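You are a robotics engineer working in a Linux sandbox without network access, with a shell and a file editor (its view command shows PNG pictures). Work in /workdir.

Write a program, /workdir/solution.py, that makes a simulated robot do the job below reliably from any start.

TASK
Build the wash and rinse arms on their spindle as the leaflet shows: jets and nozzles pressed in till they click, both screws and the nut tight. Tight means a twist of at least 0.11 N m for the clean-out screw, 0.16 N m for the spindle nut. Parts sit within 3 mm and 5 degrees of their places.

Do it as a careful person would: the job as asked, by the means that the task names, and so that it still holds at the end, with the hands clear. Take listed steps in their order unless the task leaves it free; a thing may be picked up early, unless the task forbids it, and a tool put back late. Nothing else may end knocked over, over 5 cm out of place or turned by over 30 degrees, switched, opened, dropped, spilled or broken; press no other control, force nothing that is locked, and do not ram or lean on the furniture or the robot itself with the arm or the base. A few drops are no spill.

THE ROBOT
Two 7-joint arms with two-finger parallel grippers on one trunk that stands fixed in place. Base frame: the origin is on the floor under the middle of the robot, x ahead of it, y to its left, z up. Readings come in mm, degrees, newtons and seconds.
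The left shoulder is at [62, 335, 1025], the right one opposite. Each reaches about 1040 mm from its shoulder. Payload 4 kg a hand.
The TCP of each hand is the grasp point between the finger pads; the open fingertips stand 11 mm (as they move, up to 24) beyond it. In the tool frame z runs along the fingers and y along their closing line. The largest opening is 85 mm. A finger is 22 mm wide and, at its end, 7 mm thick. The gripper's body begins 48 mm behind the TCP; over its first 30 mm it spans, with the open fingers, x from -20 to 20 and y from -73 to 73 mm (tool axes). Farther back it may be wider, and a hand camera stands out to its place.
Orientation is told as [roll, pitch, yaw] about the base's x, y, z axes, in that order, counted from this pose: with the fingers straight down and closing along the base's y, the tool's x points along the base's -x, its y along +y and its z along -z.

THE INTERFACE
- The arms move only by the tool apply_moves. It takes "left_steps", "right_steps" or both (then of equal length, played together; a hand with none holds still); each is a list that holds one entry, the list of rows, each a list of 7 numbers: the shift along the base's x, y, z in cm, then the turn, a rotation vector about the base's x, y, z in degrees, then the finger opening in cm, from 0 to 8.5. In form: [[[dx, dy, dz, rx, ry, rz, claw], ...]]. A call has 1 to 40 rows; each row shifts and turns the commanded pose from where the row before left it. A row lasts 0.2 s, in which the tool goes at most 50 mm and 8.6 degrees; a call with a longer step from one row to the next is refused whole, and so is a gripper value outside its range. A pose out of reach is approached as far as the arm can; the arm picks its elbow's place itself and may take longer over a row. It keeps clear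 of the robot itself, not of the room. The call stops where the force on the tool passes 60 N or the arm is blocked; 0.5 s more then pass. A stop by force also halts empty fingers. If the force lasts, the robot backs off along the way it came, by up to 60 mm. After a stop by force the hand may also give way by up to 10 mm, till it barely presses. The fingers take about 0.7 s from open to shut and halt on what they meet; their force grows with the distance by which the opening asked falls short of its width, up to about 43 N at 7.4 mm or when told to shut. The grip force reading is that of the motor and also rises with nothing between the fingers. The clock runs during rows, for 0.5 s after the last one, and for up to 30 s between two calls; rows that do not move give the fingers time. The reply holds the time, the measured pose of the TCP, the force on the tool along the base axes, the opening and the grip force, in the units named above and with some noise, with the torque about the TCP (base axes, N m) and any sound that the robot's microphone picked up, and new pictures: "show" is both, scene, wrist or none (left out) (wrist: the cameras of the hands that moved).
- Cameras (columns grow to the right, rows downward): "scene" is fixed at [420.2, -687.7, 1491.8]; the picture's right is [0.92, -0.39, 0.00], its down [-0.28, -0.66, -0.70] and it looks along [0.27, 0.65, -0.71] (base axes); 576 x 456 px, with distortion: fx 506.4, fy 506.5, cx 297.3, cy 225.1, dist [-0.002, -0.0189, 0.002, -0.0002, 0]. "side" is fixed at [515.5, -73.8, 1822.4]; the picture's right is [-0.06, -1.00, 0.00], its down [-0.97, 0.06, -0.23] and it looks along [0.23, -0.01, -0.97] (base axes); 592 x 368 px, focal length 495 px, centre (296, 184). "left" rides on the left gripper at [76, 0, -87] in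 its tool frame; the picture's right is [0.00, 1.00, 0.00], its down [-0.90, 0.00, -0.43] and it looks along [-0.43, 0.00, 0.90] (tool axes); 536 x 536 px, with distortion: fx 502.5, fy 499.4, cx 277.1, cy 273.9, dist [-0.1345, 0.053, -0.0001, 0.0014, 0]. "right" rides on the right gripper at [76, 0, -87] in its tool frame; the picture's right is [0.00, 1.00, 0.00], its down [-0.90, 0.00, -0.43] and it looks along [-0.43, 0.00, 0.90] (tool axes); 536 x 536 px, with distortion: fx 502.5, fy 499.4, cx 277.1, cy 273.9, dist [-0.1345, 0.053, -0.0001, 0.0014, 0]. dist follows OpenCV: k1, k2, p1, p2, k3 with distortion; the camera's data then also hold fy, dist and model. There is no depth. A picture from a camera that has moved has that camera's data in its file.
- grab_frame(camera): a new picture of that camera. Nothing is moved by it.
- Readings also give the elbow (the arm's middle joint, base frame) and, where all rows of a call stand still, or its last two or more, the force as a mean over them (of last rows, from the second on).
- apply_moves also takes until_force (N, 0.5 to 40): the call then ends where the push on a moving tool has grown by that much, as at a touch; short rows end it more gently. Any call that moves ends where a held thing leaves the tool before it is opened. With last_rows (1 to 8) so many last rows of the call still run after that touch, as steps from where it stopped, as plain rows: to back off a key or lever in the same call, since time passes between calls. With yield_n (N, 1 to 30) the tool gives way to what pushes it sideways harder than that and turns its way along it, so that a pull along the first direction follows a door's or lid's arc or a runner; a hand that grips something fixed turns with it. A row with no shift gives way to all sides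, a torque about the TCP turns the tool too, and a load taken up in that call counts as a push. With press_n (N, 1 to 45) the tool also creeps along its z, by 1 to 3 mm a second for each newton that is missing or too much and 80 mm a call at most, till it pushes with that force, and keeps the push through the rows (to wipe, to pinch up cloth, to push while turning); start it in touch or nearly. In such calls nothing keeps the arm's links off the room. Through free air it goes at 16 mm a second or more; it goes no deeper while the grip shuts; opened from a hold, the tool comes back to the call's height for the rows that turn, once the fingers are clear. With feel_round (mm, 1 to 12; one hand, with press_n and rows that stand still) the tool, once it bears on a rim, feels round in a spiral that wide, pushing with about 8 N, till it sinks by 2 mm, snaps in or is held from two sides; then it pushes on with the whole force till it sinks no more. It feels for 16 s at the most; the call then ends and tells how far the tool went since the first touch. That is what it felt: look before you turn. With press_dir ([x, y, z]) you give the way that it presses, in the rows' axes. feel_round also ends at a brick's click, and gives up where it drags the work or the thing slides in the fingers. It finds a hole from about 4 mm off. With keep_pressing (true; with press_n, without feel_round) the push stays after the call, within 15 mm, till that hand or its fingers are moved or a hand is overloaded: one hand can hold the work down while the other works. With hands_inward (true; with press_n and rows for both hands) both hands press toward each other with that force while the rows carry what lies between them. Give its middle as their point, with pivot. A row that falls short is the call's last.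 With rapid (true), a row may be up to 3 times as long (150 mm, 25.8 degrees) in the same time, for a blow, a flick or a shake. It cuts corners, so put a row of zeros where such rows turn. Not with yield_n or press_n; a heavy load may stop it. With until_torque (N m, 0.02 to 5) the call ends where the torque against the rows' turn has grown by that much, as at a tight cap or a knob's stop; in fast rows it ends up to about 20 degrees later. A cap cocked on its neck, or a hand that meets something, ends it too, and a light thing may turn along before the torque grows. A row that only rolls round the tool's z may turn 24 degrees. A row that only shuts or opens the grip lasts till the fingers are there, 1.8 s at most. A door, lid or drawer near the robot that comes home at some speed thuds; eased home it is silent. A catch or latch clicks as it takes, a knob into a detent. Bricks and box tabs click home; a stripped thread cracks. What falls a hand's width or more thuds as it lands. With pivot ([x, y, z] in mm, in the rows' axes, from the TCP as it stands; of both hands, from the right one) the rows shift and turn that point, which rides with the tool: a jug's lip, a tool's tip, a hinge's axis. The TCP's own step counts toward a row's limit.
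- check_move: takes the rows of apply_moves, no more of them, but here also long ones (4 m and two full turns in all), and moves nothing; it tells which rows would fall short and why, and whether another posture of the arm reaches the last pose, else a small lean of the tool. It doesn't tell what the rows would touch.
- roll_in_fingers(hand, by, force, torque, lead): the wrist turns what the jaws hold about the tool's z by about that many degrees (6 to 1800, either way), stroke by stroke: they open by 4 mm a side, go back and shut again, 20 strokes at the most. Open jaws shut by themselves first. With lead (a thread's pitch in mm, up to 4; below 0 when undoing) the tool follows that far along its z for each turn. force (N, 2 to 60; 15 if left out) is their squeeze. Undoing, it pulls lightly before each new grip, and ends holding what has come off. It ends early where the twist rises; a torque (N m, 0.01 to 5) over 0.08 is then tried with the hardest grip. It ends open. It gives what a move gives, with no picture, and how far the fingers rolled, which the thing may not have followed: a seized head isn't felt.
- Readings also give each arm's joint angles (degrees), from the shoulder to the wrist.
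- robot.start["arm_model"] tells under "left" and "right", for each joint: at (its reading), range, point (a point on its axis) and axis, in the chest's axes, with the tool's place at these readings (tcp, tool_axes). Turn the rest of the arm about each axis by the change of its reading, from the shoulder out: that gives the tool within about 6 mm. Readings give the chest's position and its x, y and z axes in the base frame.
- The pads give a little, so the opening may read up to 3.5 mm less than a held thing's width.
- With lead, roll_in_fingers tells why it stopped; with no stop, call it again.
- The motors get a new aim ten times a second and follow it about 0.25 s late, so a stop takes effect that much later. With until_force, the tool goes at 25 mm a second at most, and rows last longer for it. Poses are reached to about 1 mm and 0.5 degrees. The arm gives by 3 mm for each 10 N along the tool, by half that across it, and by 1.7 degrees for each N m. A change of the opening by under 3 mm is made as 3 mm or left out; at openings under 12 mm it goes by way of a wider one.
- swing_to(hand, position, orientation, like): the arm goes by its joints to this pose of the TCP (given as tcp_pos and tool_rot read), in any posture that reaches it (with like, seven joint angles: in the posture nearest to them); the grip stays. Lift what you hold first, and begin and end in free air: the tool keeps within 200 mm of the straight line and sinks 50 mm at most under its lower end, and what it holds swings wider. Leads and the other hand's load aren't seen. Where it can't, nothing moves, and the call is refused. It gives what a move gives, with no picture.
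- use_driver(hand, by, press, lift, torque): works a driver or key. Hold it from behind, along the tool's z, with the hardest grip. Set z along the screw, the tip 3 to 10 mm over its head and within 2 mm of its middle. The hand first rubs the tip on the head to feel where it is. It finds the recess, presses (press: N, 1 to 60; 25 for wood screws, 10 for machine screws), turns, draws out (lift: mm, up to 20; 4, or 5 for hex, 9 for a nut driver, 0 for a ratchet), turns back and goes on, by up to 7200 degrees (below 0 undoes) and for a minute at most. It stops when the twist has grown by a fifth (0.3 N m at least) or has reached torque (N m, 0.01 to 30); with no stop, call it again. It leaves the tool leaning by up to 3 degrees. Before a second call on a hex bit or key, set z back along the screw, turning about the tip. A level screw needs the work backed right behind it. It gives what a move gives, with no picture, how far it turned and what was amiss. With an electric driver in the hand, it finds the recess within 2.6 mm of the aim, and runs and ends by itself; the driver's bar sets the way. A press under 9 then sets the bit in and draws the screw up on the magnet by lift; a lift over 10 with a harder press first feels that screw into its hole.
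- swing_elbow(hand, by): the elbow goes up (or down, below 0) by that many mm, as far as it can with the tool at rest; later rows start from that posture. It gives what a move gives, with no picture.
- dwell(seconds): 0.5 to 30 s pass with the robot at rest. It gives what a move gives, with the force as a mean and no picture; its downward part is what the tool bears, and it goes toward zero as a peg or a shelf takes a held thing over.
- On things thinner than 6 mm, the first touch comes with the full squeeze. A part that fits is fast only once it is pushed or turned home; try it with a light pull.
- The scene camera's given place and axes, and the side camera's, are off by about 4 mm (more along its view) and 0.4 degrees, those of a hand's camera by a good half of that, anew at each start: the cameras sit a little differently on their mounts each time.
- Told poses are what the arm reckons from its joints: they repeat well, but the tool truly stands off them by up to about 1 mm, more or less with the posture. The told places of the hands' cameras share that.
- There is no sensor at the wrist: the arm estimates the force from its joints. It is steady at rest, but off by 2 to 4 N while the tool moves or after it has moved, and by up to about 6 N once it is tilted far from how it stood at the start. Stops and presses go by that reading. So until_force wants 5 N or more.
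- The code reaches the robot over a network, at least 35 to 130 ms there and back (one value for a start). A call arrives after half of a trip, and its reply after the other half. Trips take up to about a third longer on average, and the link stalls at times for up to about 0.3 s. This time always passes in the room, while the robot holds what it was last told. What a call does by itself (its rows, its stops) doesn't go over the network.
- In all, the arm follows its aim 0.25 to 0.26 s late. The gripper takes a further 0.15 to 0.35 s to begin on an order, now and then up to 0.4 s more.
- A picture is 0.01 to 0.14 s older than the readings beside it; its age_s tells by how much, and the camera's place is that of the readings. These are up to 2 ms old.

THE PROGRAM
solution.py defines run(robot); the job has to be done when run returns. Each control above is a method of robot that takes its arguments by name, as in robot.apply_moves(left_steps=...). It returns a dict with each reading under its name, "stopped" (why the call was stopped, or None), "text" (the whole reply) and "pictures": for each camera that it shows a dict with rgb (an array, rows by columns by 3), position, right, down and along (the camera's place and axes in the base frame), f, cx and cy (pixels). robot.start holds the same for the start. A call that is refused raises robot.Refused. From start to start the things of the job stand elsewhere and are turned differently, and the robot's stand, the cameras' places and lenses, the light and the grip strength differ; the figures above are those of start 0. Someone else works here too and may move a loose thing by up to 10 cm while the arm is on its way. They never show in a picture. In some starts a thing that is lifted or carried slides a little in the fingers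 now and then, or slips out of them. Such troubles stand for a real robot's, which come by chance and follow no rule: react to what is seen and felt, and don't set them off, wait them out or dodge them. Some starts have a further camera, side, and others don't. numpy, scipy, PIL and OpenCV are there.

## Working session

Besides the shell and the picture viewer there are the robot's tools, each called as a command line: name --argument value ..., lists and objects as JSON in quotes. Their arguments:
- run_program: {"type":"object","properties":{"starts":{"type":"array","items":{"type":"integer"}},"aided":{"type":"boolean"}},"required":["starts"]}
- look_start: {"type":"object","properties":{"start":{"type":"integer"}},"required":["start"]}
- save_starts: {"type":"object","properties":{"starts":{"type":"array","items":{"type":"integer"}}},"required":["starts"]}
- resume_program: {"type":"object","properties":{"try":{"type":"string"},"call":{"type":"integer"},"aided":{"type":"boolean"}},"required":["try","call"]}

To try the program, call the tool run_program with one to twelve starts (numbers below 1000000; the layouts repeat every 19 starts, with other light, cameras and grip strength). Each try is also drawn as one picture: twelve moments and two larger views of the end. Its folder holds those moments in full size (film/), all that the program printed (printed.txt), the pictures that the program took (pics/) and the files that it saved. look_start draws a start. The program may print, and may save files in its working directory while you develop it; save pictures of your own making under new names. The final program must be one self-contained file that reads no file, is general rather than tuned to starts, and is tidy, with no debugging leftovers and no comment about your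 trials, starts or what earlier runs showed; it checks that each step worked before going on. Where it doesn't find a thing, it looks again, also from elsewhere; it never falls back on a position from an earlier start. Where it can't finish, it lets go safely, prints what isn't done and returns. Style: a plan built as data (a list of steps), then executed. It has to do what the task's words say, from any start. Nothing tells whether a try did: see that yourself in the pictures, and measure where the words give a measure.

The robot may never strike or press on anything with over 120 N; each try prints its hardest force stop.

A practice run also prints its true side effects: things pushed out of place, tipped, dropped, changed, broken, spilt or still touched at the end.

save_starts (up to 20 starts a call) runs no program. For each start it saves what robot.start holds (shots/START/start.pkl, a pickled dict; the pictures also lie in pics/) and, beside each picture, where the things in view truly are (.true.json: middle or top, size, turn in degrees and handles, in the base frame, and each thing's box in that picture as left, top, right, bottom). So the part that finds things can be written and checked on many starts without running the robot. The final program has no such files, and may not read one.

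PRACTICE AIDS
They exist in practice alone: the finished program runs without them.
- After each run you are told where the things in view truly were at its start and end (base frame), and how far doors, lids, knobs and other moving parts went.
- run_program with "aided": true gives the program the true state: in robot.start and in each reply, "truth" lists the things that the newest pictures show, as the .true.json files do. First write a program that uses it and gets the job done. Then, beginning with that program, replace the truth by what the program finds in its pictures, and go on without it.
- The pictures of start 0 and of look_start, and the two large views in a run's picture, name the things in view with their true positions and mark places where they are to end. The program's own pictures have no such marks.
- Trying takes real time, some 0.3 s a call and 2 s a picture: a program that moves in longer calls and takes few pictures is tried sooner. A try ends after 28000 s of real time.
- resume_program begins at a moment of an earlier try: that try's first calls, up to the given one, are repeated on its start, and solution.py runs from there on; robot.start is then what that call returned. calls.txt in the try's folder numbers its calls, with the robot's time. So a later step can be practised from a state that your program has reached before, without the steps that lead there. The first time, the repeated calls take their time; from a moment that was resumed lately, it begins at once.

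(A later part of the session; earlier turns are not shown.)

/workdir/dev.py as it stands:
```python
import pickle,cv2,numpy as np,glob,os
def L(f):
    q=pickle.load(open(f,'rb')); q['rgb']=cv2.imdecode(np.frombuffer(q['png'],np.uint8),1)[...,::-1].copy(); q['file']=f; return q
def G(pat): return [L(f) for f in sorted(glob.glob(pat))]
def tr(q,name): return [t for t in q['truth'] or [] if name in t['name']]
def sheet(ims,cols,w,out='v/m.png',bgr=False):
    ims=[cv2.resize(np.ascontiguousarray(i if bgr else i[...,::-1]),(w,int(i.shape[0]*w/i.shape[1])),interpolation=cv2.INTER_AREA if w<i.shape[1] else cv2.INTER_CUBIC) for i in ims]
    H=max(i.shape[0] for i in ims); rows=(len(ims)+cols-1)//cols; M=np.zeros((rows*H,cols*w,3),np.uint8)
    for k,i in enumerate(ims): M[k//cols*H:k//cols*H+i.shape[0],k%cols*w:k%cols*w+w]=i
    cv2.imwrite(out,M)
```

```bash
cd /workdir && sed -n 1,420p src/job.py
```

```text
# ---------------------------------------------------------------- the job

class Job:
    """The steps of the work, and what is known of the things on the table."""

    def __init__(self, robot):
        self.robot = robot
        self.left, self.right = Hand(robot, 'left'), Hand(robot, 'right')
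        self.rest = {self.left: np.array([590.0, 245, 1050]), self.right: np.array([600.0, -345, 1030])}
        self.spindle, self.plate = None, None
        self.angles = {}        # for each arm on the spindle, where its first half points
        self.steadied = False   # whether the left hand holds the rinse arm on the spindle
        self.spot = None        # where the top of the screw, jet or nozzle in work belongs

    # ---- looking about

    def wake(self):
        """Bring both hands over their mats and find how each camera sits, from the fingers in its picture."""
        for hand in (self.right, self.left):
            hand.swing(self.rest[hand], lean(0, 35))
            shifts = []
            for offset in ([25, 0, -20], [0, 0, 0]):
                hand.go((self.rest[hand] + offset, lean(0, 35), 40), opening=85)
                self.robot.tag = 'calib'  #D
                view = hand.look()
                place, _, score = view.fit(turned(pad_marks(85.2), view.rot), view.tcp, reach=8, rise=9, step=1.0, hide=False)
                if score < 0.4:
                    raise Trouble(f'the {hand.side} camera does not show its fingers')
                shifts.append((view.tcp - place) @ view.rot)
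            hand.camera_shift = hand.camera_shift + np.mean(shifts, axis=0)
            log('calib', np.round(shifts, 2), score)  #D

    def park(self, hand):
        if hand is self.left and self.steadied:
            self.steadied = False
            self.let_go(hand, 60)
        if np.linalg.norm(hand.aim - self.rest[hand]) > 5:
            hand.travel(self.rest[hand], lean(0, 35), opening=None if hand.part else 85)

    def other(self, hand):
        return self.left if hand is self.right else self.right

    def overlook(self, hand, place, height, azimuth, tilt=35):
        """Take a picture from this height with the place in its middle."""
        rot = lean(azimuth, tilt)
        along = rot @ [-0.43, 0, 0.9]
        pos = place + along * (height - place[2]) / along[2] - rot @ CAMERA
        hand.travel(hand.within_reach(pos, rot), rot, opening=None if hand.part else 85)
        return hand.look()

    def find_stand(self):
        hand = self.right
        self.park(self.other(hand))
        middle = np.array([735.0, -75, STAND.top]) if self.spindle is None else at_height(self.spindle, STAND.top)
        self.robot.tag = 'stand'  #D
        for offset in ([0, 0, 0], [-90, 0, 0], [80, 0, 0], [0, 90, 0], [0, -90, 0]):
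            view = self.overlook(hand, middle + offset, 1130, bearing(middle - hand.shoulder))
            found = view.search(STAND, STAND.top, on_mat=False)
            log('stand', found[:2])  #D
            if found:
                self.spindle, plate, _ = found[0]
                for arm in self.angles:
                    self.angles[arm] += wrap(plate - self.plate, 180)
                    self.sight_arm(view, arm)
                self.plate = plate
                return
        raise Trouble('the stand is not to be seen')

    def sight_spindle(self, view):
        """Measure the spindle's place anew in a close picture."""
        place, angle, score = view.fit(STAND.marks, at_height(self.spindle, STAND.top), self.plate, reach=6, swing=3, step=1.0)
        tip, _, tip_score = view.fit(TIP_MARKS, at_height(self.spindle, SPINDLE_TIP), reach=4.5, step=0.4, hide=False)
        log('spindle', place.round(1), round(angle, 1), round(score, 2), tip.round(2), round(tip_score, 2))  #D
        if tip_score < 0.3 or score < 0.15:
            raise Moved('the stand is not where it was')
        self.spindle = tip

    def sight_plate(self, view):
        """See that the stand is still there."""
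        place, angle, score = view.fit(STAND.marks, at_height(self.spindle, STAND.top), self.plate, reach=6, swing=4, step=1.0)
        log('plate', place.round(1), round(angle, 1), round(score, 2))  #D
        if score < STAND.clear:
            raise Moved('the stand is not where it was')
        self.plate = angle

    def sight_arm(self, view, arm):
        """Note where an arm on the spindle points."""
        _, angle, score = view.fit(arm.outline, at_height(self.spindle, arm.seated), self.angles[arm], reach=3, swing=90, step=1.2)
        log('arm', arm.name, round(angle, 1), round(score, 2), 'expected', round(self.angles[arm], 1))  #D
        self.robot.show(arm.name, 'stand')  #D
        if score < 0.25:
            raise Trouble(f'the {arm.name} is not to be seen on the spindle')
        self.angles[arm] += wrap(angle - self.angles[arm], 180)

    def survey(self):
        """Look at the stand from above and note where its arms point."""
        self.park(self.left)
        self.robot.tag = 'arm'  #D
        view = self.overlook(self.right, at_height(self.spindle, 850), 1150, bearing(self.spindle - self.right.shoulder))
        self.sight_plate(view)
        for arm in self.angles:
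            self.sight_arm(view, arm)
        return view

    def find(self, hand, part):
        """Look over the hand's mat for a part of this kind. Gives its top's place and its angle."""
        self.robot.tag = 'survey'  #D
        for offset in ([0, 0, 0], [50, -45, -30], [-40, 45, 0]):
            hand.travel(self.rest[hand] + offset, lean(0, 35), opening=85)
            found = hand.look().search(part, part.top, on_mat=True)
            log('find', part.name, [(p[:2].round(1).tolist(), round(a), round(s, 2)) for p, a, s in found])  #D
            if found:
                return found[0][:2]
        raise Trouble(f'no {part.name} is to be seen')

    # ---- taking and holding

    def take(self, hand, part):
        """Pick a part off its mat, unless the hand has it already."""
        if hand.part is part:
            return
        place, angle = self.find(hand, part)
        azimuth = 0.0
        if part.outline is not None:
            azimuth = min((wrap(angle + turn) for turn in (part.skew, -part.skew, 180 + part.skew, 180 - part.skew)),
                          key=lambda turn: hand.span(place, lean(turn, part.tilt)))
        rot = lean(azimuth, part.tilt)
        hand.travel(at_height(place, 797) - toe(rot, part.diameter), rot, opening=part.diameter + 10)
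        self.robot.tag = 'near'  #D
        view = hand.look()
        place, angle, score = view.fit(part.marks, place, angle, reach=5, swing=0 if part.outline is None else 2, step=0.5)
        log('near', place.round(2), round(angle, 1), round(score, 2), view.tinted(part.tint, place + part.face).mean())  #D
        self.robot.show(part.name, near=place)  #D
        if score < part.clear * 0.8 or view.tinted(part.tint, place + part.face).mean() < part.share / 2:
            raise Trouble(f'the {part.name} is not where it was seen')
        grasp = place - UP * part.grip - heading(azimuth) * 1.5 - toe(rot, part.diameter)
        hand.go((grasp + UP * (part.grip + 4), rot, 15))
        if not hand.move((grasp, rot, 4), until_force=9) and hand.pos[2] > grasp[2] + 1.5:
            hand.go((hand.pos + UP * 40, None, 20))
            raise Trouble(f'the fingers met something on their way down to the {part.name}')
        hand.go(opening=0)
        hand.part, hand.hold, hand.origin = part, (place - hand.pos) @ hand.rot * [1, 0, 1], (place, rot)
        hand.go((grasp + UP * 14, rot, 4), (grasp + UP * 45, rot, 16))
        self.check_hold(hand)

    def check_hold(self, hand, view=None):
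        """See that the part is still in the fingers, and how it sits there."""
        part = hand.part
        if abs(hand.width + 0.6 - part.diameter) > 2.5:
            hand.part = None
            raise Trouble(f'the {part.name} is not in the fingers')
        self.robot.tag = 'held'  #D
        view = view or hand.look()
        top, _, score = view.fit(part.rims, hand.held_top(), reach=3, step=0.4)
        log('held', part.name, 'shift', ((top - hand.held_top()) @ spin(bearing(hand.rot[:, 0]))).round(2), round(score, 2), top.round(1))  #D
        self.robot.show(part.name, near=top)  #D
        if score >= part.clear * 0.7:
            hand.hold = (top - hand.pos) @ hand.rot

    def let_go(self, hand, rise):
        hand.go(opening=hand.width + 10)
        hand.part = None
        hand.go((hand.aim + UP * 12, None, 6), (hand.aim + UP * rise, None, 25))

    def give_up(self, hand):
        """Put back what the hand holds, and get it clear."""
        if hand.part:
            place, rot = hand.origin
            hand.travel(hand.carrying(place + UP * 40, rot), rot)
            self.lower(hand, place[2], 4)
        self.let_go(hand, 30)
        self.park(hand)

    # ---- rings and arms

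    def over_spindle(self, hand, aside=0.0):
        """Bring the held part right over the spindle's tip. A closed one is held aside for the look."""
        part = hand.part
        self.park(self.other(hand))
        azimuth = bearing(self.spindle - hand.shoulder)
        rot = lean(azimuth, part.tilt)
        for _ in range(4):
            expected = at_height(self.spindle, SPINDLE_TIP + 12 + part.height)
            hand.travel(hand.carrying(expected - heading(azimuth) * aside, rot), rot)
            self.robot.tag = 'tip'  #D
            view = hand.look()
            self.check_hold(hand, view)
            self.sight_spindle(view)
            if gap(self.spindle, hand.held_top() + heading(azimuth) * aside) < 2:
                hand.settle(hand.carrying(at_height(self.spindle, SPINDLE_TIP + 4 + part.height), rot), rot, 0.5)
                return
        raise Trouble(f'the {part.name} does not come over the spindle')

    def lower(self, hand, z, step, limit=8):
        """Lower the held part till its top is at height z or it bears on something. Gives how far it is short."""
        for _ in range(6):
            before = hand.held_top()[2]
            arrived = hand.move((hand.aim + UP * (z - before), None, step), until_force=limit)
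            if arrived or hand.held_top()[2] > before - 1 or hand.held_top()[2] < z + 2.5:
                break
        return hand.held_top()[2] - z

    def feel_in(self, hand, radius):
        """Feel round with the held part till it drops into its place."""
        hand.play([np.zeros(6)] * 3, press_n=6, press_dir=[0, 0, -1], feel_round=radius)
        hand.aim, hand.aim_rot = hand.pos, hand.rot

    def stack(self, part):
        """Slide a ring or an arm down the spindle."""
        hand = self.left
        self.take(hand, part)
        self.over_spindle(hand)
        for _ in range(3):
            short = self.lower(hand, part.seated - 1.5, 5) - 1.5
            log('lowered', round(short, 1))  #D
            if short < 3:
                break
            self.feel_in(hand, 3)
        else:
            hand.go((at_height(hand.aim, CRUISE - 20), None, 15))
            raise Trouble(f'the {part.name} does not go down the spindle')
        self.let_go(hand, 955 - hand.aim[2])

    def see_stacked(self, part):
        """See that a ring or an arm lies on its seat."""
        self.robot.tag = 'placed'  #D
        seat = at_height(self.spindle, part.seated)
        view = self.overlook(self.left, seat, 1130, bearing(self.spindle - self.left.shoulder))
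        self.robot.show(part.name, 'stand')  #D
        self.sight_plate(view)
        if part.outline is not None:
            self.angles[part] = self.working_angle(part)
            self.sight_arm(view, part)
        log('seen', part.name, view.tinted(part.tint, seat + part.face).mean(), view.fit(part.rims, seat, reach=2)[2])  #D

    # ---- turning the arms

    def working_angle(self, arm):
        """Where a half of this arm points while the right hand fills its holes."""
        return bearing(self.right.shoulder - self.spindle) if arm is WASH_ARM else -62.0

    def least_tilt(self, hand, places, azimuth):
        """The most upright pose in which the shut fingertips reach all these places."""
        for tilt in range(10, 50, 5):
            rot = lean(azimuth, tilt)
            if all(hand.span(place - toe(rot, 0), rot) < LONGEST_SPAN - 8 for place in places):
                break
        return rot

    def push_round(self, arm, by):
        """Push an arm round with the right hand's fingertips, by this angle or as far as one push takes it."""
        hand, way, radius = self.right, np.sign(by), 100.0
        toward = bearing(hand.shoulder - self.spindle)
        start = toward + way * ((way * (self.angles[arm] - toward) + 85) % 180 - 85)
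        by = way * min(abs(by), 115 - way * (start - toward))
        z = arm.bar - 13

        def lead(angle):
            across = np.radians(angle - toward)
            return np.degrees(np.arcsin((12 * abs(np.sin(across)) + 7.5 * abs(np.cos(across)) + arm.breadth / 2) / radius))

        first, last = start - way * (lead(start) + 7), start + by - way * lead(start + by)
        slow = way * max(way * last - 8, way * first)
        angles = [*np.arange(first, slow, way * 4), *np.arange(slow, last, way * 1.2), last]
        places = [at_height(self.spindle, z) + heading(angle) * radius + heading(toward) * 8 for angle in angles]
        rot = self.least_tilt(hand, places, toward + 180)
        path = [place - toe(rot, 0) for place in places]
        self.park(self.left)
        hand.travel(path[0] + UP * (NUT.seated + 5 - z), rot, opening=0)
        if hand.move((path[0], rot, 5), until_force=9):
            hand.move(*[(pos, rot, 45) for pos in path[1:]], until_force=14)
            self.angles[arm] += by
        back = -way * heading(bearing(hand.pos + toe(rot, 0) - self.spindle) + 90) * 5
        hand.go((hand.aim + back, None, 5), (at_height(hand.aim + back, 945), None, 20))
        self.survey()

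    def turn(self, arm, angle, tolerance, period=360):
        """Turn an arm till its first half points that way (with a period of 180, either half)."""
        for _ in range(7):
            if abs(wrap(angle - self.angles[arm], period)) <= tolerance:
                return
            self.push_round(arm, wrap(angle - self.angles[arm], period))
        raise Trouble(f'the {arm.name} does not turn as it should')

    def present(self, arm, half):
        self.turn(arm, self.working_angle(arm) - 180 * half, 10)

    # ---- screws, jets and nozzles

    def over_hole(self, part, half, radius):
        """Bring the held part right over its hole. Gives the hole's place."""
        hand, arm = self.right, part.arm
        azimuth = bearing(self.spindle - hand.shoulder)
        if arm is RINSE_ARM:
            azimuth = bearing(self.spindle + heading(self.working_angle(arm)) * radius - hand.shoulder)
        rot = lean(azimuth, part.tilt)
        nadir = (rot @ (CAMERA - hand.hold)) * [1, 1, 0]
        for _ in range(3):
            outward = heading(self.angles[arm] + 180 * half)
            hole = at_height(self.spindle, arm.bar) + outward * radius
            hand.travel(hand.carrying(hole + UP * (30 + part.height) - nadir, rot), rot)
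            self.robot.tag = 'hole'  #D
            view = hand.look()
            self.check_hold(hand, view)
            hub, angle, score = view.fit(arm.marks, at_height(self.spindle, arm.seated), self.angles[arm], reach=2.5, swing=12, step=0.8)
            guess = at_height(hub, arm.bar) + heading(angle + 180 * half) * radius
            hole, _, hole_score = view.fit(part.hole, guess, reach=2, step=0.3)
            log('hole', hub.round(1), round(angle, 1), round(score, 2), hole.round(2), (hole - guess).round(1), round(hole_score, 2))  #D
            self.robot.show(arm.name)  #D
            if score < 0.2 or hole_score < 0.2:
                raise Moved(f'the hole for the {part.name} is not to be seen')
            self.angles[arm] = angle
            if gap(hole, view.eye) < 10:
                hand.go((hand.carrying(hole + UP * (22 + part.height), rot), rot, 20))
                hand.settle(hand.carrying(hole + UP * (3 + part.height), rot), rot, 0.3)
                log('miss', (hand.held_top() - hole).round(2))  #D
                return hole
        raise Trouble(f'the {part.name} does not come over its hole')

    def enter(self, part, half, radius):
        """Set a part from the mat into its hole, as deep as it goes freely."""
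        hand, arm = self.right, part.arm
        if not hand.part:
            self.present(arm, half)
        if arm is WASH_ARM:
            self.park(self.left)
        elif not self.steadied:
            self.steady(arm, 1 - half)
        self.take(hand, part)
        hole = self.over_hole(part, half, radius)
        hand.clicked = False
        expected = arm.bar + part.height - part.free - arm.dip * radius
        hand.move((hand.aim + UP * (expected - 3 - hand.held_top()[2]), None, 2))
        short = hand.held_top()[2] - expected
        log('entered', round(short, 1), (hand.held_top() - hole).round(1), hand.force)  #D
        self.robot.tag = 'entered'; hand.look(); self.robot.show(part.name, arm.name, near=hole)  #D
        if short > max(part.free - 1.5, 3.5):
            hand.go((hand.aim + UP * 40, None, 8))
            raise Trouble(f'the {part.name} does not enter its hole')
        self.spot = at_height(hole, part.seated) + heading(self.angles[arm] + 180 * half)

    def press(self, hand, spot, most):
        """Press down in steps, keeping over the spot, till it clicks or the force is reached. Then ease off."""
        start, total = hand.aim, np.zeros(3)
        down = -UP - hand.rot[:, 2] * [0.5, 0.5, 0]     # a leaning hand creeps forward under load
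        while not hand.clicked and hand.force[2] < most and total[2] > -40 and hand.held_top()[2] > spot[2] - 16:
            mend = np.clip(hand.force * 0.3 - (hand.held_top() - spot) * 1.5, -2, 2) * [1, 1, 0]
            hand.play([np.concatenate([down * 4 + mend, np.zeros(3)])])
            total = total + down * 4 + mend
            if hand.stopped:
                hand.aim, hand.aim_rot = hand.pos, hand.rot
                return
        log('pressed', hand.clicked, hand.force, (hand.held_top() - spot).round(1))  #D
        hand.aim = start + total
        hand.move((at_height(start, hand.pos[2] + 1), None, 8))

    def press_home(self, part, radius):
        """Press a jet or a nozzle in till it clicks: in the grip first, then with the shut fingertips."""
        hand, spot = self.right, self.spot
        if hand.part:
            for _ in range(2):
                self.press(hand, spot, 30)
                self.robot.tag = 'pressed'; hand.look(); self.robot.show(part.name, part.arm.name, near=spot)  #D
                if hand.clicked:
                    break
                self.check_hold(hand)
                if gap(hand.held_top(), spot) < 1.5:
                    break
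                hand.move((hand.carrying(at_height(spot, hand.held_top()[2])), None, 1))
            self.let_go(hand, 22)
        if not hand.clicked:
            rot = self.least_tilt(hand, [spot], bearing(hand.rot[:, 0]))
            hand.hold = toe(rot, 0) @ rot
            hand.go((hand.carrying(spot + UP * 14, rot), rot, 10), opening=0)
            hand.move((hand.carrying(spot - UP * (1 + part.arm.dip * radius)), None, 2))
            self.press(hand, spot, 42)
            hand.go((hand.aim + UP * 25, None, 10))
        self.robot.tag = 'done'; hand.look(); self.robot.show(part.name, part.arm.name, near=spot)  #D
        log('CLICKED', hand.clicked)  #D
        if not hand.clicked:
            raise Trouble(f'the {part.name} does not click')

    def steady(self, arm, half):
        """Hold a half of the arm with the left hand, so that it stays put."""
        hand = self.left
        self.park(self.right)
        for z in (arm.bar + 45, arm.bar + 20):
            angle = self.angles[arm] + 180 * half
            rot = lean(angle + 180, 35)
            grasp = at_height(self.spindle, arm.bar - 12) + heading(angle) * 85 - toe(rot, arm.breadth)
            hand.travel(grasp + UP * (z - arm.bar + 12), rot, opening=arm.breadth + 24)
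            self.robot.tag = 'bar'  #D
            hub, angle, score = hand.look().fit(arm.marks, at_height(self.spindle, arm.seated), self.angles[arm], reach=2.5, swing=8, step=0.8)
            log('bar', hub.round(1), round(angle, 1), round(score, 2))  #D
            if score < 0.25:
                raise Moved(f'the {arm.name} is not where it was')
            self.angles[arm] = angle
        rot = lean(angle + 180 * half + 180, 35)
        grasp = at_height(hub, arm.bar - 12) + heading(angle + 180 * half) * 85 - toe(rot, arm.breadth)
        hand.move((grasp, rot, 5), until_force=8)
        self.steadied = True
        hand.go(opening=0)
        if abs(hand.width - arm.breadth) > 3:
            self.park(hand)
            raise Trouble(f'the {arm.name} is not in the fingers')

    def stand_back(self):
        self.park(self.right)
        self.park(self.left)

    def tighten_screw(self):
        """Let the screw stand in its hole, take it from straight above and turn it tight."""
        hand = self.right
        hand.go(opening=SCREW.diameter + 12)
        hand.part = None
        rot = lean(bearing(self.spindle - hand.shoulder), 0)
        hand.go((self.spot - UP * 10 - toe(rot, SCREW.diameter), rot, 5))
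        self.robot.tag = 'stood'; hand.look(); self.robot.show(SCREW.name, WASH_ARM.name, near=self.spot)  #D
        turned_by = 0
```

```bash
cd /workdir && sed -n 420,580p src/job.py; cat lg.py; cat vt.py
```

```text
        turned_by = 0
        for _ in range(3):
            hand.call('roll_in_fingers', by=1440, force=15, torque=0.25, lead=SCREW.pitch)
            turned_by += hand.reply['fingers rolled']
            if hand.stopped:
                break
        tight = 'twist' in (hand.stopped or '')
        log('SCREW', turned_by, hand.stopped)  #D
        hand.opening = hand.width
        hand.go((hand.aim + UP * 70, None, 20))
        self.unwind(hand)
        if not tight:
            raise Trouble('the clean-out screw does not get tight')
        self.survey()
        self.robot.show(SCREW.name, near=self.spot)  #D

    def unwind(self, hand):
        """Roll the tool about its own axis till the last joint is near its middle."""
        by = hand.reply[hand.side + '_joint angles'][6] * (-1 if hand.side == 'left' else 1)
        count = int(abs(by) // 22 + 1)
        hand.play([np.concatenate([np.zeros(3), hand.rot[:, 2] * by / count])] * count)
        hand.aim, hand.aim_rot = hand.pos, hand.rot

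    # ---- the nut

    def set_nut(self):
        """Set the nut on the spindle's stud, down to where its thread begins."""
        hand = self.left
        self.take(hand, NUT)
        self.over_spindle(hand, aside=32)
        short = self.lower(hand, NUT.seated, 2, limit=6)
        log('nut entered', round(short, 1))  #D
        if short > 12:
            self.feel_in(hand, 3)
            log('nut felt', hand.held_top().round(1))  #D
        if not 5 < hand.held_top()[2] - NUT.seated < 12:
            hand.go((hand.aim + UP * 40, None, 10))
            raise Trouble('the spindle nut does not go onto its stud')
        hand.part = None

    def tighten_nut(self):
        """Turn the nut down, stroke by stroke, till two strokes have ended on a rising twist."""
        hand = self.left
        top, middle = hand.held_top(), bearing(self.spindle - hand.shoulder)

        def pose(angle, sunk=0.0):
            rot = lean(angle, NUT.tilt)
            return hand.carrying(top - UP * sunk, rot), rot

        def stroke(to, pitch):
            start = bearing(hand.aim_rot[:, 0])
            angles = np.linspace(start, to, int(abs(to - start) / 8) + 2)[1:]
            return [(*pose(angle, (start - angle) / 360 * pitch), 45) for angle in angles]

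        half = max([10] + [a for a in range(15, 65, 5) if hand.span(*pose(middle + a)) < LONGEST_SPAN - 5])
        stops = 0
        while stops < 2 and top[2] > NUT.seated - 4:
            start = bearing(hand.rot[:, 0])
            hand.move(*stroke(middle - half, NUT.pitch), until_torque=0.6)
            top = top - UP * max(start - bearing(hand.rot[:, 0]), 10) / 360 * NUT.pitch
            stops = stops + 1 if hand.stopped and top[2] < NUT.seated + 1.5 else 0
            log('stroke', round(start - bearing(hand.rot[:, 0]), 1), top.round(1), stops)  #D
            if stops < 2:
                hand.go(opening=NUT.diameter + 8)
                hand.go(*stroke(middle + half, 0))
                hand.go(opening=0)
        self.let_go(hand, 50)
        self.park(hand)
        if stops < 2:
            raise Failure('the spindle nut does not get tight')

    def swing_clear(self):
        self.turn(RINSE_ARM, self.working_angle(WASH_ARM), 25, 180)

    def line_up(self):
        """Turn both arms along the stand's plate, as the leaflet shows them."""
        self.survey()
        for _ in range(6):
            by = wrap(self.plate - self.angles[WASH_ARM], 180)
            if abs(by) > 2.5:
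                middle = self.angles[WASH_ARM] + by / 2 - np.sign(by) * 18
                self.turn(RINSE_ARM, middle + 90, max(8, 50 - abs(by) / 2), 180)
                self.push_round(WASH_ARM, by)
            elif abs(wrap(self.plate - self.angles[RINSE_ARM], 180)) > 2.5:
                self.turn(RINSE_ARM, self.plate, 2.5, 180)
            else:
                return
        raise Trouble('the arms do not line up')


def stacking(part):
    return [(f'slide the {part.name} down the spindle', Job.stack, part),
            (f'see the {part.name} on its seat', Job.see_stacked, part)]


def screwing(half):
    return [('set a clean-out screw into the wash arm', Job.enter, SCREW, half, 126),
            ('turn the clean-out screw tight', Job.tighten_screw)]


def plugging(part, half, radii):
    return [step for radius in radii for step in (
        (f'set a {part.name} into the {part.arm.name}', Job.enter, part, half, radius),
        (f'press the {part.name} till it clicks', Job.press_home, part, radius))]


PLAN = [
    ('get ready', Job.wake),
    ('find the stand', Job.find_stand),
    *stacking(THRUST_WASHER), *stacking(BUSH), *stacking(WASH_ARM),
    *screwing(0), *screwing(1),
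    *plugging(JET, 1, (44, 72, 100)), *plugging(JET, 0, (44, 72, 100)),
    *stacking(SPACER), *stacking(RINSE_ARM),
    *plugging(NOZZLE, 0, (58, 112)), ('let go of the rinse arm', Job.stand_back),
    *plugging(NOZZLE, 1, (58, 112)), ('let go of the rinse arm', Job.stand_back),
    ('swing the rinse arm clear of the mat', Job.swing_clear),
    *stacking(TOP_WASHER),
    ('set the spindle nut on', Job.set_nut),
    ('turn the spindle nut tight', Job.tighten_nut),
    ('line up the arms', Job.line_up),
    ('take the hands clear', Job.stand_back),
]


def carry_out(job, action, arguments):
    """Do one step; after a trouble, look again and try again."""
    lost = False
    for attempt in range(ATTEMPTS):
        try:
            if lost:
                job.find_stand()
            return action(job, *arguments)
        except Trouble as trouble:
            log('TROUBLE', trouble)  #D
            lost = isinstance(trouble, Moved)
            if attempt == ATTEMPTS - 1:
                raise


def run(robot):
    robot = Spy(robot)  #D
    job = Job(robot)
    for number, (name, action, *arguments) in enumerate(PLAN):
        if robot.skip(job, number, name): continue  #D
        try:
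            carry_out(job, action, arguments)
        except (Trouble, Failure, robot.Refused) as trouble:
            print(f'Stopped at {number}, because {trouble}.'); PLAN[number:] = []  #D
            print(f'Stopped, because {trouble}. Not done:', *(step[0] for step in PLAN[number:]), sep='\n- ')
            for hand in (job.right, job.left):
                with contextlib.suppress(Trouble, robot.Refused):
                    job.give_up(hand)
            return
    print('The arms are built.')
import sys,re
"""lg.py run [from step] [to step] [all]"""
run=sys.argv[1]; a=int(sys.argv[2]) if len(sys.argv)>2 else 0; b=int(sys.argv[3]) if len(sys.argv)>3 else 99; full=len(sys.argv)>4
step=0
for l in open(f'runs/{run}/log.txt'):
    if l.startswith('==='): step=int(l.split()[1])
    if not a<=step<=b: continue
    if re.match(r' \d+ [lr] ',l) and not full and not any(k in l for k in ('STOP','TOUCH','heard','roll','reach')): continue
    l=re.sub(r'np\.float64\(([^)]*)\)',r'\1',l); l=re.sub(r'array\(([^)]*)\)',r'\1',l); l=re.sub(r'(\.\d\d)\d+',r'\1',l); l=re.sub(r' +',' ',l).replace(', ',',').replace("'",'')
    print(l.rstrip()[:230])
from dev import *
import types
src=''.join(open(f'src/{n}.py').read() for n in ('motion','vision','parts'))
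exec(src)
SH={}
def hand_of(q):
    s=q['cam']; st=q['state']; h=types.SimpleNamespace()
    h.pos=np.array(st[s+'_tcp_pos'],float); h.rot=Rotation.from_euler('xyz',st[s+'_tool_rot'],degrees=True).as_matrix()@np.diag([-1.,1,-1]); h.width=st[s+'_grip_width']
    h.part=None; h.camera_shift=SH.get((os.path.dirname(q['file']),s),np.zeros(3)); return h
def V(q): return View(q,hand_of(q))
def draw(v,pts,c=None,half=None,zoom=6,col=(0,255,0)):
    u,r=v.project(pts)
    if c is None: cu,cr=(u.min()+u.max())/2,(r.min()+r.max())/2
    else: cu,cr=[float(a) for a in v.project(np.array(c,float))]
    if half is None: half=max(u.max()-u.min(),r.max()-r.min())/2+8
    z=400/(2*half); M=np.array([[z,0,200-z*cu],[0,z,200-z*cr]])
    im=cv2.warpAffine(v.rgb,M,(400,400),flags=cv2.INTER_CUBIC).clip(0,255).astype(np.uint8)
    for a,b in zip(u,r): cv2.circle(im,(int(round(200+z*(a-cu))),int(round(200+z*(b-cr)))),1,col,-1)
    return im
RUNS=sorted(glob.glob('runs/01[34]_start*'),key=lambda s:int(s.split('start')[1]))
def Q(run,tag): return G(f'{run}/p*_{tag}.pkl')[0]
def calib(q):
    v=View(q,types.SimpleNamespace(**{**hand_of(q).__dict__,'camera_shift':np.zeros(3)}))
    p,a,s=v.fit(turned(pad_marks(85.2),v.rot),v.tcp,reach=8,rise=9,step=1.0,hide=False); return (v.tcp-p)@v.rot
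if os.path.exists('v/sh.pkl'): SH.update(pickle.load(open('v/sh.pkl','rb')))
else:
    for run in RUNS:
        for s in ('left','right'): SH[run,s]=np.mean([calib(Q(run,s[0]+t)) for t in ('_survey','_survey2')],0)
    pickle.dump(SH,open('v/sh.pkl','wb'))
import json
def RUN(run):
    st=json.load(open(sorted(glob.glob(f'{run}/state*.json'))[-1]))
    for s,h in zip(('left','right'),st['hands']): SH[run,s]=np.array(h['camera_shift'])
    return run
```

View /workdir/start0/pics/000_scene.png

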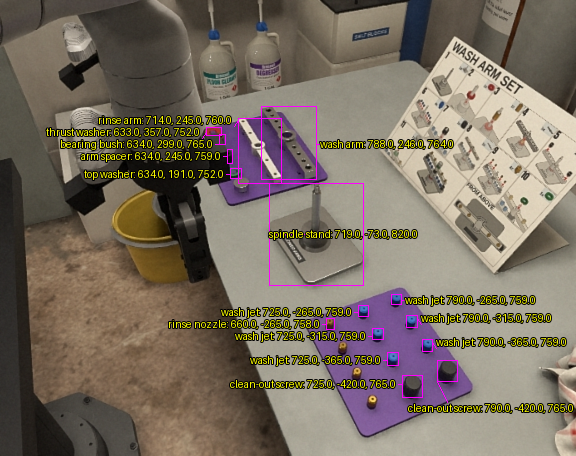

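```bash
cd /workdir && ls runs | tail -30; ls runs/024_start104 | head -30; python lg.py 024_start104 33 44 | cut -c1-260 | tail -90
```

```text
014_start8
014_start9
015_start0
016_start0
017_start0
018_start1
018_start10
018_start3
018_start6
019_start3
020_start3
021_start3
022_start3
023_start3
024_start100
024_start101
024_start102
024_start103
024_start104
024_start105
024_start106
024_start107
025_start200
025_start201
025_start202
025_start203
025_start204
025_start205
025_start206
025_start207
calls.txt
film
film.png
log.txt
p003_r_calib.pkl
p005_r_calib.pkl
p008_l_calib.pkl
p010_l_calib.pkl
p012_r_stand.pkl
p014_l_survey.pkl
p016_l_near.pkl
p021_l_held.pkl
p024_l_tip.pkl
p030_l_placed.pkl
p032_l_survey.pkl
p034_l_near.pkl
p040_l_tip.pkl
p042_l_survey.pkl
p044_l_near.pkl
p049_l_held.pkl
p051_l_tip.pkl
p059_l_placed.pkl
p061_l_survey.pkl
p063_l_near.pkl
p068_l_held.pkl
p070_l_tip.pkl
p076_l_placed.pkl
p083_r_arm.pkl
p085_r_survey.pkl
p087_r_near.pkl
=== 33 set a rinse nozzle into the rinse arm call 461 t=847.6
plate [769.2 -74.7 786. ] 76.0 0.33
arm wash arm -162.5 0.36 expected -162.5
 TRUE wash arm [769.0,-76.0,811.0] 17.0 0 [795.0,828.0]
 TRUE spindle stand [769.0,-76.0,820.0] -104.0 0 [740.0,900.0]
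arm rinse arm -95.3 0.46 expected -94.9
 TRUE rinse arm [769.0,-76.0,863.0] -95.0 2 [847.0,880.0]
 TRUE spindle stand [769.0,-76.0,820.0] -104.0 0 [740.0,900.0]
plate [769.8 -74.4 786. ] 76.3 0.33
arm wash arm -162.8 0.36 expected -162.5
 TRUE wash arm [769.0,-76.0,811.0] 17.0 0 [795.0,828.0]
 TRUE spindle stand [769.0,-76.0,820.0] -104.0 0 [740.0,900.0]
arm rinse arm -243.2 0.46 expected -242.0
 TRUE rinse arm [768.0,-76.0,864.0] 116.0 2 [847.0,880.0]
 TRUE spindle stand [769.0,-76.0,820.0] -104.0 0 [740.0,900.0]
bar [768.7 -76.1 875. ] -243.6 0.35
bar [769.2 -75.4 875. ] -243.5 0.35
find rinse nozzle [([661.0,-364.3],0,0.57),([660.2,-314.3],0,0.55)]
near [ 659.48 -364.17 768. ] 0.0 0.44 1.0
 TRUE rinse nozzle [720.0,25.0,871.0] 101.0 2 [860.0,881.0]
held rinse nozzle shift [-0.3 0.16 0. ] 0.47 [ 659. -363.9 813.8]
 TRUE rinse nozzle [720.0,25.0,871.0] 101.0 2 [860.0,881.0]
held rinse nozzle shift [ 0.11 -0.2 0. ] 0.48 [ 754.8 -138.7 921.4]
 TRUE rinse nozzle [720.0,25.0,871.0] 101.0 2 [860.0,881.0]
hole [769. -76.2 875. ] -244.2 0.33 [ 794.39 -127.81 872. ] [0.1 0.6 0. ] 0.41
 TRUE rinse arm [769.0,-76.0,864.0] 116.0 2 [847.0,880.0]
miss [-0.05 -0.26 22.8 ]
entered 2.2 [ 0.3 -0. 19.3] [-0.1 1.1 6.6]
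 TRUE rinse nozzle [719.0,25.0,872.0] 101.0 1 [862.0,882.0]
 TRUE rinse arm [769.0,-76.0,863.0] 116.0 1 [849.0,878.0]
=== 34 press the rinse nozzle till it clicks call 497 t=910.2
pressed False [ 1.2 1.5 30.4] [-0.2 0.2 -4.2]
 TRUE rinse nozzle [720.0,24.0,875.0] 101.0 1 [865.0,885.0]
 TRUE rinse arm [769.0,-76.0,863.0] 116.0 1 [850.0,876.0]
held rinse nozzle shift [-0.34 0.03 0. ] 0.47 [ 794.6 -128.1 880.7]
 TRUE rinse nozzle [720.0,24.0,875.0] 101.0 1 [865.0,885.0]
 523 r 1 [799.4,-127.8,911.5] [0.2,17.4,-164.2] F[-0.3,1.7,3.3] Tz0.09 w0.0 t932.1/1599 STOP hand): the arm was blocked; the commanded pose is
 TRUE rinse nozzle [720.0,24.0,878.0] 101.0 2 [868.0,888.0]
 TRUE rinse arm [769.0,-76.0,863.0] 116.0 2 [847.0,879.0]
CLICKED False
TROUBLE the rinse nozzle does not click
 535 r 1 [797.2,-128.7,907.3] [0.1,17.2,-164.4] F[2.1,-1.7,32.0] Tz0.13 w0.0 t942.3/1633 heard: snap
pressed True [ 2.1 -1.7 32. ] [-0.8 -0.9 -3.2]
 TRUE rinse nozzle [720.0,24.0,879.0] 101.0 3 [868.0,889.0]
 TRUE rinse arm [769.0,-76.0,863.0] 116.0 2 [847.0,880.0]
CLICKED True
=== 35 set a rinse nozzle into the rinse arm call 538 t=944.8
find rinse nozzle [([660.5,-314.1],0,0.55)]
near [ 658.65 -314.63 768. ] 0.0 0.48 1.0
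 TRUE rinse nozzle [720.0,24.0,878.0] 101.0 3 [868.0,889.0]
held rinse nozzle shift [ 0.5 -0. 0. ] 0.47 [ 660. -314.2 812.9]
 TRUE rinse nozzle [720.0,24.0,878.0] 101.0 3 [868.0,889.0]
held rinse nozzle shift [0.08 0.39 0. ] 0.51 [ 778.5 -185.7 922.6]
 TRUE rinse nozzle [720.0,24.0,878.0] 101.0 2 [868.0,889.0]
hole [768.9 -75.9 875. ] -243.8 0.41 [ 818.57 -176.73 872. ] [ 0.3 -0.3 0. ] 0.41
 TRUE rinse arm [769.0,-76.0,863.0] 116.0 2 [847.0,880.0]
miss [-1.70e-01 1.00e-02 2.32e+01]
entered -1.2 [ 0.4 0.2 15.1] [0.1 0.1 5.2]
 TRUE rinse nozzle [720.0,24.0,879.0] 101.0 3 [869.0,889.0]
 TRUE rinse arm [769.0,-76.0,863.0] 116.0 2 [847.0,880.0]
=== 36 press the rinse nozzle till it clicks call 554 t=963.3
pressed False [-0.8 5.4 29.9] [-0.2 1.1 -7.3]
 TRUE rinse nozzle [720.0,24.0,879.0] 101.0 3 [869.0,889.0]
 TRUE rinse arm [769.0,-76.0,863.0] 116.0 2 [846.0,880.0]
held rinse nozzle shift [-0.57 -0.04 0. ] 0.5 [ 818.5 -176.7 877.2]
 TRUE rinse nozzle [720.0,24.0,879.0] 101.0 3 [869.0,889.0]
 580 r 1 [820.5,-177.3,908.8] [-0.1,22.7,-168.1] F[-1.1,1.3,4.4] Tz-0.01 w0.0 t985.4/1774 STOP hand): the arm was blocked; the commanded pose is
 TRUE rinse nozzle [721.0,25.0,879.0] 101.0 3 [868.0,889.0]
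 TRUE rinse arm [769.0,-76.0,863.0] 116.0 2 [847.0,880.0]
CLICKED False
TROUBLE the rinse nozzle does not click
 593 r 1 [820.7,-177.4,908.7] [-0.1,22.7,-168.1] F[0.2,0.7,4.6] Tz0.06 w0.0 t997.0/1809 STOP hand): the arm was blocked; the commanded pose is
 TRUE rinse nozzle [721.0,25.0,879.0] 101.0 3 [869.0,890.0]
 TRUE rinse arm [769.0,-76.0,863.0] 116.0 2 [846.0,881.0]
CLICKED False
TROUBLE the rinse nozzle does not click
 606 r 1 [820.7,-177.1,908.8] [0.1,22.5,-168.0] F[0.5,0.6,3.8] Tz0.08 w0.0 t1008.6/1846 STOP hand): the arm was blocked; the commanded pose is
 TRUE rinse nozzle [720.0,24.0,879.0] 101.0 3 [869.0,889.0]
 TRUE rinse arm [769.0,-76.0,863.0] 116.0 2 [846.0,881.0]
CLICKED False
TROUBLE the rinse nozzle does not click
```

```bash
cd /workdir && for r in runs/024_start10* runs/025_start204; do echo "== $r"; grep -n "left the tool" $r/log.txt | cut -c1-250; grep -c "near \[" $r/log.txt; grep TROUBLE $r/log.txt | sort | uniq -c; cat $r/printed.txt | head -3; done
```

```text
== runs/024_start100
85: 61 l 6  [817.0, 215.7, 831.4] [0.0, 35.1, 108.9] F[1.2, -0.7, -1.8] Tz-0.21 w33.2 t96.3/102  STOP e held thing left the tool; the commanded pose is 
86:TROUBLE the left hand did not get through (stopped in row 6 (left hand): the held thing left the tool; the commanded pose is now the measured one)
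516: 335 l 14  [738.7, 161.9, 990.2] [0.0, 34.9, 110.0] F[0.5, -1.7, -0.8] Tz0.1 w0.0 t678.3/923 heard: thud STOP e held thing left the tool; the commanded pose is 
517:TROUBLE the left hand did not get through (stopped in row 7 (left hand): the held thing left the tool; the commanded pose is now the measured one)
21
      1 TROUBLE the left hand did not get through (stopped in row 6 (left hand): the held thing left the tool; the commanded pose is now the measured one)
      1 TROUBLE the left hand did not get through (stopped in row 7 (left hand): the held thing left the tool; the commanded pose is now the measured one)
      1 TROUBLE the rinse arm is not in the fingers
      1 TROUBLE the wash arm is not in the fingers
The arms are built.
== runs/024_start101
19
      2 TROUBLE the arms do not line up
      2 TROUBLE the wash arm is not to be seen on the spindle
Stopped, because the arms do not line up. Not done:
- line up the arms
- take the hands clear
== runs/024_start102
16
      3 TROUBLE the rinse nozzle does not click
Stopped, because the rinse nozzle does not click. Not done:
- press the rinse nozzle till it clicks
- set a rinse nozzle into the rinse arm
== runs/024_start103
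19
      5 TROUBLE the wash jet does not enter its hole
The arms are built.
== runs/024_start104
52: 38 l 6  [607.9, 280.4, 832.4] [-0.1, 34.9, -180.0] F[-1.5, 1.3, 0.1] Tz0.06 w0.0 t60.8/64  STOP e held thing left the tool; the commanded pose is 
53:TROUBLE the left hand did not get through (stopped in row 6 (left hand): the held thing left the tool; the commanded pose is now the measured one)
18
      1 TROUBLE the bearing bush is not in the fingers
      1 TROUBLE the left hand did not get through (stopped in row 6 (left hand): the held thing left the tool; the commanded pose is now the measured one)
      4 TROUBLE the rinse nozzle does not click
      1 TROUBLE the wash jet does not enter its hole
Stopped, because the rinse nozzle does not click. Not done:
- press the rinse nozzle till it clicks
- let go of the rinse arm
== runs/024_start105
7
      3 TROUBLE the clean-out screw is not where it was seen
Stopped, because the clean-out screw is not where it was seen. Not done:
- set a clean-out screw into the wash arm
- turn the clean-out screw tight
== runs/024_start106
396: 255 r 12  [787.4, -315.5, 952.5] [0.1, 25.0, -180.0] F[0.1, 1.1, -1.7] Tz-0.05 w0.0 t584.2/804  STOP e held thing left the tool; the commanded pose is 
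397:TROUBLE the right hand did not get through (stopped in row 4 (right hand): the held thing left the tool; the commanded pose is now the measured one)
485: 314 r 1  [681.1, -375.7, 792.7] [0.1, 25.5, 179.8] F[-1.0, 0.6, -0.4] Tz0.05 w0.0 t653.7/895  STOP e held thing left the tool; the commanded pose is 
486:TROUBLE the right hand did not get through (stopped in row 1 (right hand): the held thing left the tool; the commanded pose is now the measured one)
495: 322 r 5  [674.8, -374.5, 820.2] [-0.3, 24.9, 179.8] F[-1.0, 1.0, -0.8] Tz-0.11 w0.0 t665.9/907  STOP e held thing left the tool; the commanded pose is 
496:TROUBLE the right hand did not get through (stopped in row 5 (right hand): the held thing left the tool; the commanded pose is now the measured one)
13
      1 TROUBLE the right hand did not get through (stopped in row 1 (right hand): the held thing left the tool; the commanded pose is now the measured one)
      1 TROUBLE the right hand did not get through (stopped in row 4 (right hand): the held thing left the tool; the commanded pose is now the measured one)
      1 TROUBLE the right hand did not get through (stopped in row 5 (right hand): the held thing left the tool; the commanded pose is now the measured one)
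      2 TROUBLE the wash jet does not enter its hole
      2 TROUBLE the wash jet is not in the fingers
Stopped, because the wash jet is not in the fingers. Not done:
- set a wash jet into the wash arm
- press the wash jet till it clicks
== runs/024_start107
357: 231 r 6  [788.9, -314.9, 831.4] [-0.1, 25.0, -179.9] F[-1.9, -1.3, 0.9] Tz0.08 w0.0 t536.5/728  STOP e held thing left the tool; the commanded pose is 
358:TROUBLE the right hand did not get through (stopped in row 6 (right hand): the held thing left the tool; the commanded pose is now the measured one)
11
      3 TROUBLE no wash jet is to be seen
      1 TROUBLE the right hand did not get through (stopped in row 6 (right hand): the held thing left the tool; the commanded pose is now the measured one)
      1 TROUBLE the wash jet is not in the fingers
Stopped, because no wash jet is to be seen. Not done:
- set a wash jet into the wash arm
- press the wash jet till it clicks
== runs/025_start204
22: 20 r 2  [657.3, -414.7, 879.1] [0.3, 19.9, 180.0] F[-0.7, -0.2, 1.5] Tz-0.1 w0.0 t30.3/27  STOP e held thing left the tool; the commanded pose is 
23:TROUBLE the right hand did not get through (stopped in row 2 (right hand): the held thing left the tool; the commanded pose is now the measured one)
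15
      1 TROUBLE the right hand did not get through (stopped in row 2 (right hand): the held thing left the tool; the commanded pose is now the measured one)
```

```bash
cd /workdir && python lg.py 024_start104 36 36 all | cut -c1-220 | head -50; cat dev.py
```

```text
=== 36 press the rinse nozzle till it clicks call 554 t=963.3
 555 r 1 [818.4,-177.0,902.4] [-0.2,20.4,-168.0] F[0.3,2.3,8.3] Tz0.18 w14.0 t964.1/1702
 556 r 1 [818.3,-177.2,901.9] [-0.3,20.6,-168.0] F[-0.5,3.4,11.0] Tz0.17 w14.0 t964.8/1704
 557 r 1 [818.3,-177.2,901.5] [-0.3,20.9,-168.0] F[-0.5,3.7,14.0] Tz0.16 w14.0 t965.5/1707
 558 r 1 [818.3,-177.1,901.2] [-0.4,21.1,-168.0] F[-0.9,4.3,17.2] Tz0.11 w14.0 t966.3/1709
 559 r 1 [818.0,-177.2,900.8] [-0.4,21.5,-168.0] F[0.5,4.3,19.4] Tz0.08 w14.0 t967.0/1711
 560 r 1 [818.2,-177.2,899.6] [-0.4,21.5,-167.9] F[-1.5,4.3,22.9] Tz0.05 w14.0 t967.8/1714
 561 r 1 [818.0,-177.2,899.5] [-0.4,21.8,-168.0] F[-1.6,4.1,25.6] Tz0.04 w14.0 t968.5/1716
 562 r 1 [818.1,-177.0,898.4] [-0.5,22.1,-168.0] F[-1.1,5.1,28.4] Tz0.04 w14.0 t969.2/1718
 563 r 1 [817.8,-177.3,893.3] [-0.7,22.2,-168.0] F[1.8,6.4,26.4] Tz0.1 w14.0 t970.0/1721
 564 r 1 [817.9,-177.3,893.2] [-0.7,22.2,-168.0] F[-0.8,5.4,29.9] Tz0.19 w14.0 t970.7/1724
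pressed False [-0.8 5.4 29.9] [-0.2 1.1 -7.3]
 565 r 5 [818.6,-177.1,893.7] [-0.1,20.2,-168.1] F[1.2,0.6,3.4] Tz0.07 w14.0 t972.3/1730
 TRUE rinse nozzle [720.0,24.0,879.0] 101.0 3 [869.0,889.0]
 TRUE rinse arm [769.0,-76.0,863.0] 116.0 2 [846.0,880.0]
held rinse nozzle shift [-0.57 -0.04 0. ] 0.5 [ 818.5 -176.7 877.2]
 TRUE rinse nozzle [720.0,24.0,879.0] 101.0 3 [869.0,889.0]
 568 r 1 [818.4,-177.6,894.5] [-0.1,20.2,-168.1] F[1.3,-0.4,4.1] Tz-0.02 w24.4 t973.5/1736
 569 r 3 [817.9,-177.1,915.0] [-0.1,20.2,-168.0] F[1.0,0.7,1.0] Tz0.02 w24.4 t974.7/1740
 570 r 1 [821.3,-177.0,923.8] [0.2,19.7,-167.9] F[0.6,0.4,1.7] Tz-0.01 w0.0 t975.9/1743
 571 r 9 [821.3,-177.1,909.9] [0.2,19.9,-167.9] F[0.9,0.7,4.9] Tz0.03 w0.0 t978.3/1750
 572 r 1 [821.3,-177.1,909.4] [0.1,20.1,-167.9] F[0.8,0.8,7.8] Tz0.07 w0.0 t979.0/1752
 573 r 1 [821.3,-176.9,909.2] [0.2,20.4,-167.9] F[0.5,0.1,10.7] Tz0.13 w0.0 t979.8/1755
 574 r 1 [820.9,-177.1,909.1] [0.2,20.8,-168.0] F[2.6,0.8,14.0] Tz0.03 w0.0 t980.5/1757
 575 r 1 [821.1,-177.0,908.9] [0.2,21.0,-167.9] F[1.3,0.5,17.7] Tz0.11 w0.0 t981.2/1760
 576 r 1 [820.9,-177.0,908.7] [0.2,21.3,-167.9] F[2.3,0.7,21.1] Tz0.08 w0.0 t982.0/1763
 577 r 1 [821.0,-176.9,908.7] [0.2,21.5,-167.9] F[1.0,0.3,25.2] Tz0.1 w0.0 t982.7/1765
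 578 r 1 [820.8,-176.9,908.5] [0.1,21.9,-167.9] F[1.2,1.2,27.6] Tz0.07 w0.0 t983.5/1768
 579 r 1 [820.7,-177.1,908.4] [0.1,22.2,-168.0] F[2.8,1.3,29.9] Tz0.01 w0.0 t984.2/1770
 580 r 1 [820.5,-177.3,908.8] [-0.1,22.7,-168.1] F[-1.1,1.3,4.4] Tz-0.01 w0.0 t985.4/1774 STOP hand): the arm was blocked; the commanded pose is
 581 r 3 [820.7,-177.9,932.3] [0.0,22.7,-168.1] F[0.4,0.2,1.4] Tz-0.05 w0.0 t986.6/1778
 TRUE rinse nozzle [721.0,25.0,879.0] 101.0 3 [868.0,889.0]
 TRUE rinse arm [769.0,-76.0,863.0] 116.0 2 [847.0,880.0]
CLICKED False
TROUBLE the rinse nozzle does not click
 583 r 1 [821.4,-177.1,924.0] [0.0,20.0,-168.1] F[0.0,-0.4,1.8] Tz0.07 w0.0 t987.5/1781
 584 r 9 [821.7,-177.2,909.2] [0.0,20.0,-168.1] F[1.0,-0.5,5.1] Tz-0.02 w0.0 t989.8/1786
 585 r 1 [821.4,-177.4,908.8] [0.0,20.4,-168.1] F[2.1,-0.4,7.7] Tz-0.03 w0.0 t990.6/1789
 586 r 1 [821.3,-177.4,908.7] [-0.1,20.7,-168.1] F[2.5,0.2,11.1] Tz-0.04 w0.0 t991.3/1791
 587 r 1 [821.3,-177.5,908.6] [0.0,20.9,-168.1] F[2.0,-0.7,14.6] Tz0.05 w0.0 t992.0/1793
 588 r 1 [821.1,-177.5,908.5] [0.0,21.3,-168.1] F[2.8,-0.7,17.7] Tz0.04 w0.0 t992.8/1796
 589 r 1 [821.0,-177.5,908.4] [0.0,21.5,-168.1] F[3.0,-0.2,21.0] Tz0.0 w0.0 t993.5/1798
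 590 r 1 [821.0,-177.5,908.4] [0.0,21.8,-168.0] F[2.1,-1.0,24.4] Tz0.05 w0.0 t994.3/1800
 591 r 1 [820.9,-177.5,908.3] [0.0,22.0,-168.1] F[2.1,-0.6,27.9] Tz0.04 w0.0 t995.0/1803
 592 r 1 [820.6,-177.3,908.2] [0.0,22.4,-168.1] F[2.4,-0.8,31.0] Tz0.0 w0.0 t995.8/1805
 593 r 1 [820.7,-177.4,908.7] [-0.1,22.7,-168.1] F[0.2,0.7,4.6] Tz0.06 w0.0 t997.0/1809 STOP hand): the arm was blocked; the commanded pose is
 594 r 3 [820.7,-177.3,933.0] [0.0,22.7,-168.1] F[1.0,1.0,-0.4] Tz-0.13 w0.0 t998.1/1812
 TRUE rinse nozzle [721.0,25.0,879.0] 101.0 3 [869.0,890.0]
 TRUE rinse arm [769.0,-76.0,863.0] 116.0 2 [846.0,881.0]
CLICKED False
import pickle,cv2,numpy as np,glob,os
def L(f):
    q=pickle.load(open(f,'rb')); q['rgb']=cv2.imdecode(np.frombuffer(q['png'],np.uint8),1)[...,::-1].copy(); q['file']=f; return q
def G(pat): return [L(f) for f in sorted(glob.glob(pat))]
def tr(q,name): return [t for t in q['truth'] or [] if name in t['name']]
def sheet(ims,cols,w,out='v/m.png',bgr=False):
    ims=[cv2.resize(np.ascontiguousarray(i if bgr else i[...,::-1]),(w,int(i.shape[0]*w/i.shape[1])),interpolation=cv2.INTER_AREA if w<i.shape[1] else cv2.INTER_CUBIC) for i in ims]
    H=max(i.shape[0] for i in ims); rows=(len(ims)+cols-1)//cols; M=np.zeros((rows*H,cols*w,3),np.uint8)
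    for k,i in enumerate(ims): M[k//cols*H:k//cols*H+i.shape[0],k%cols*w:k%cols*w+w]=i
    cv2.imwrite(out,M)
```

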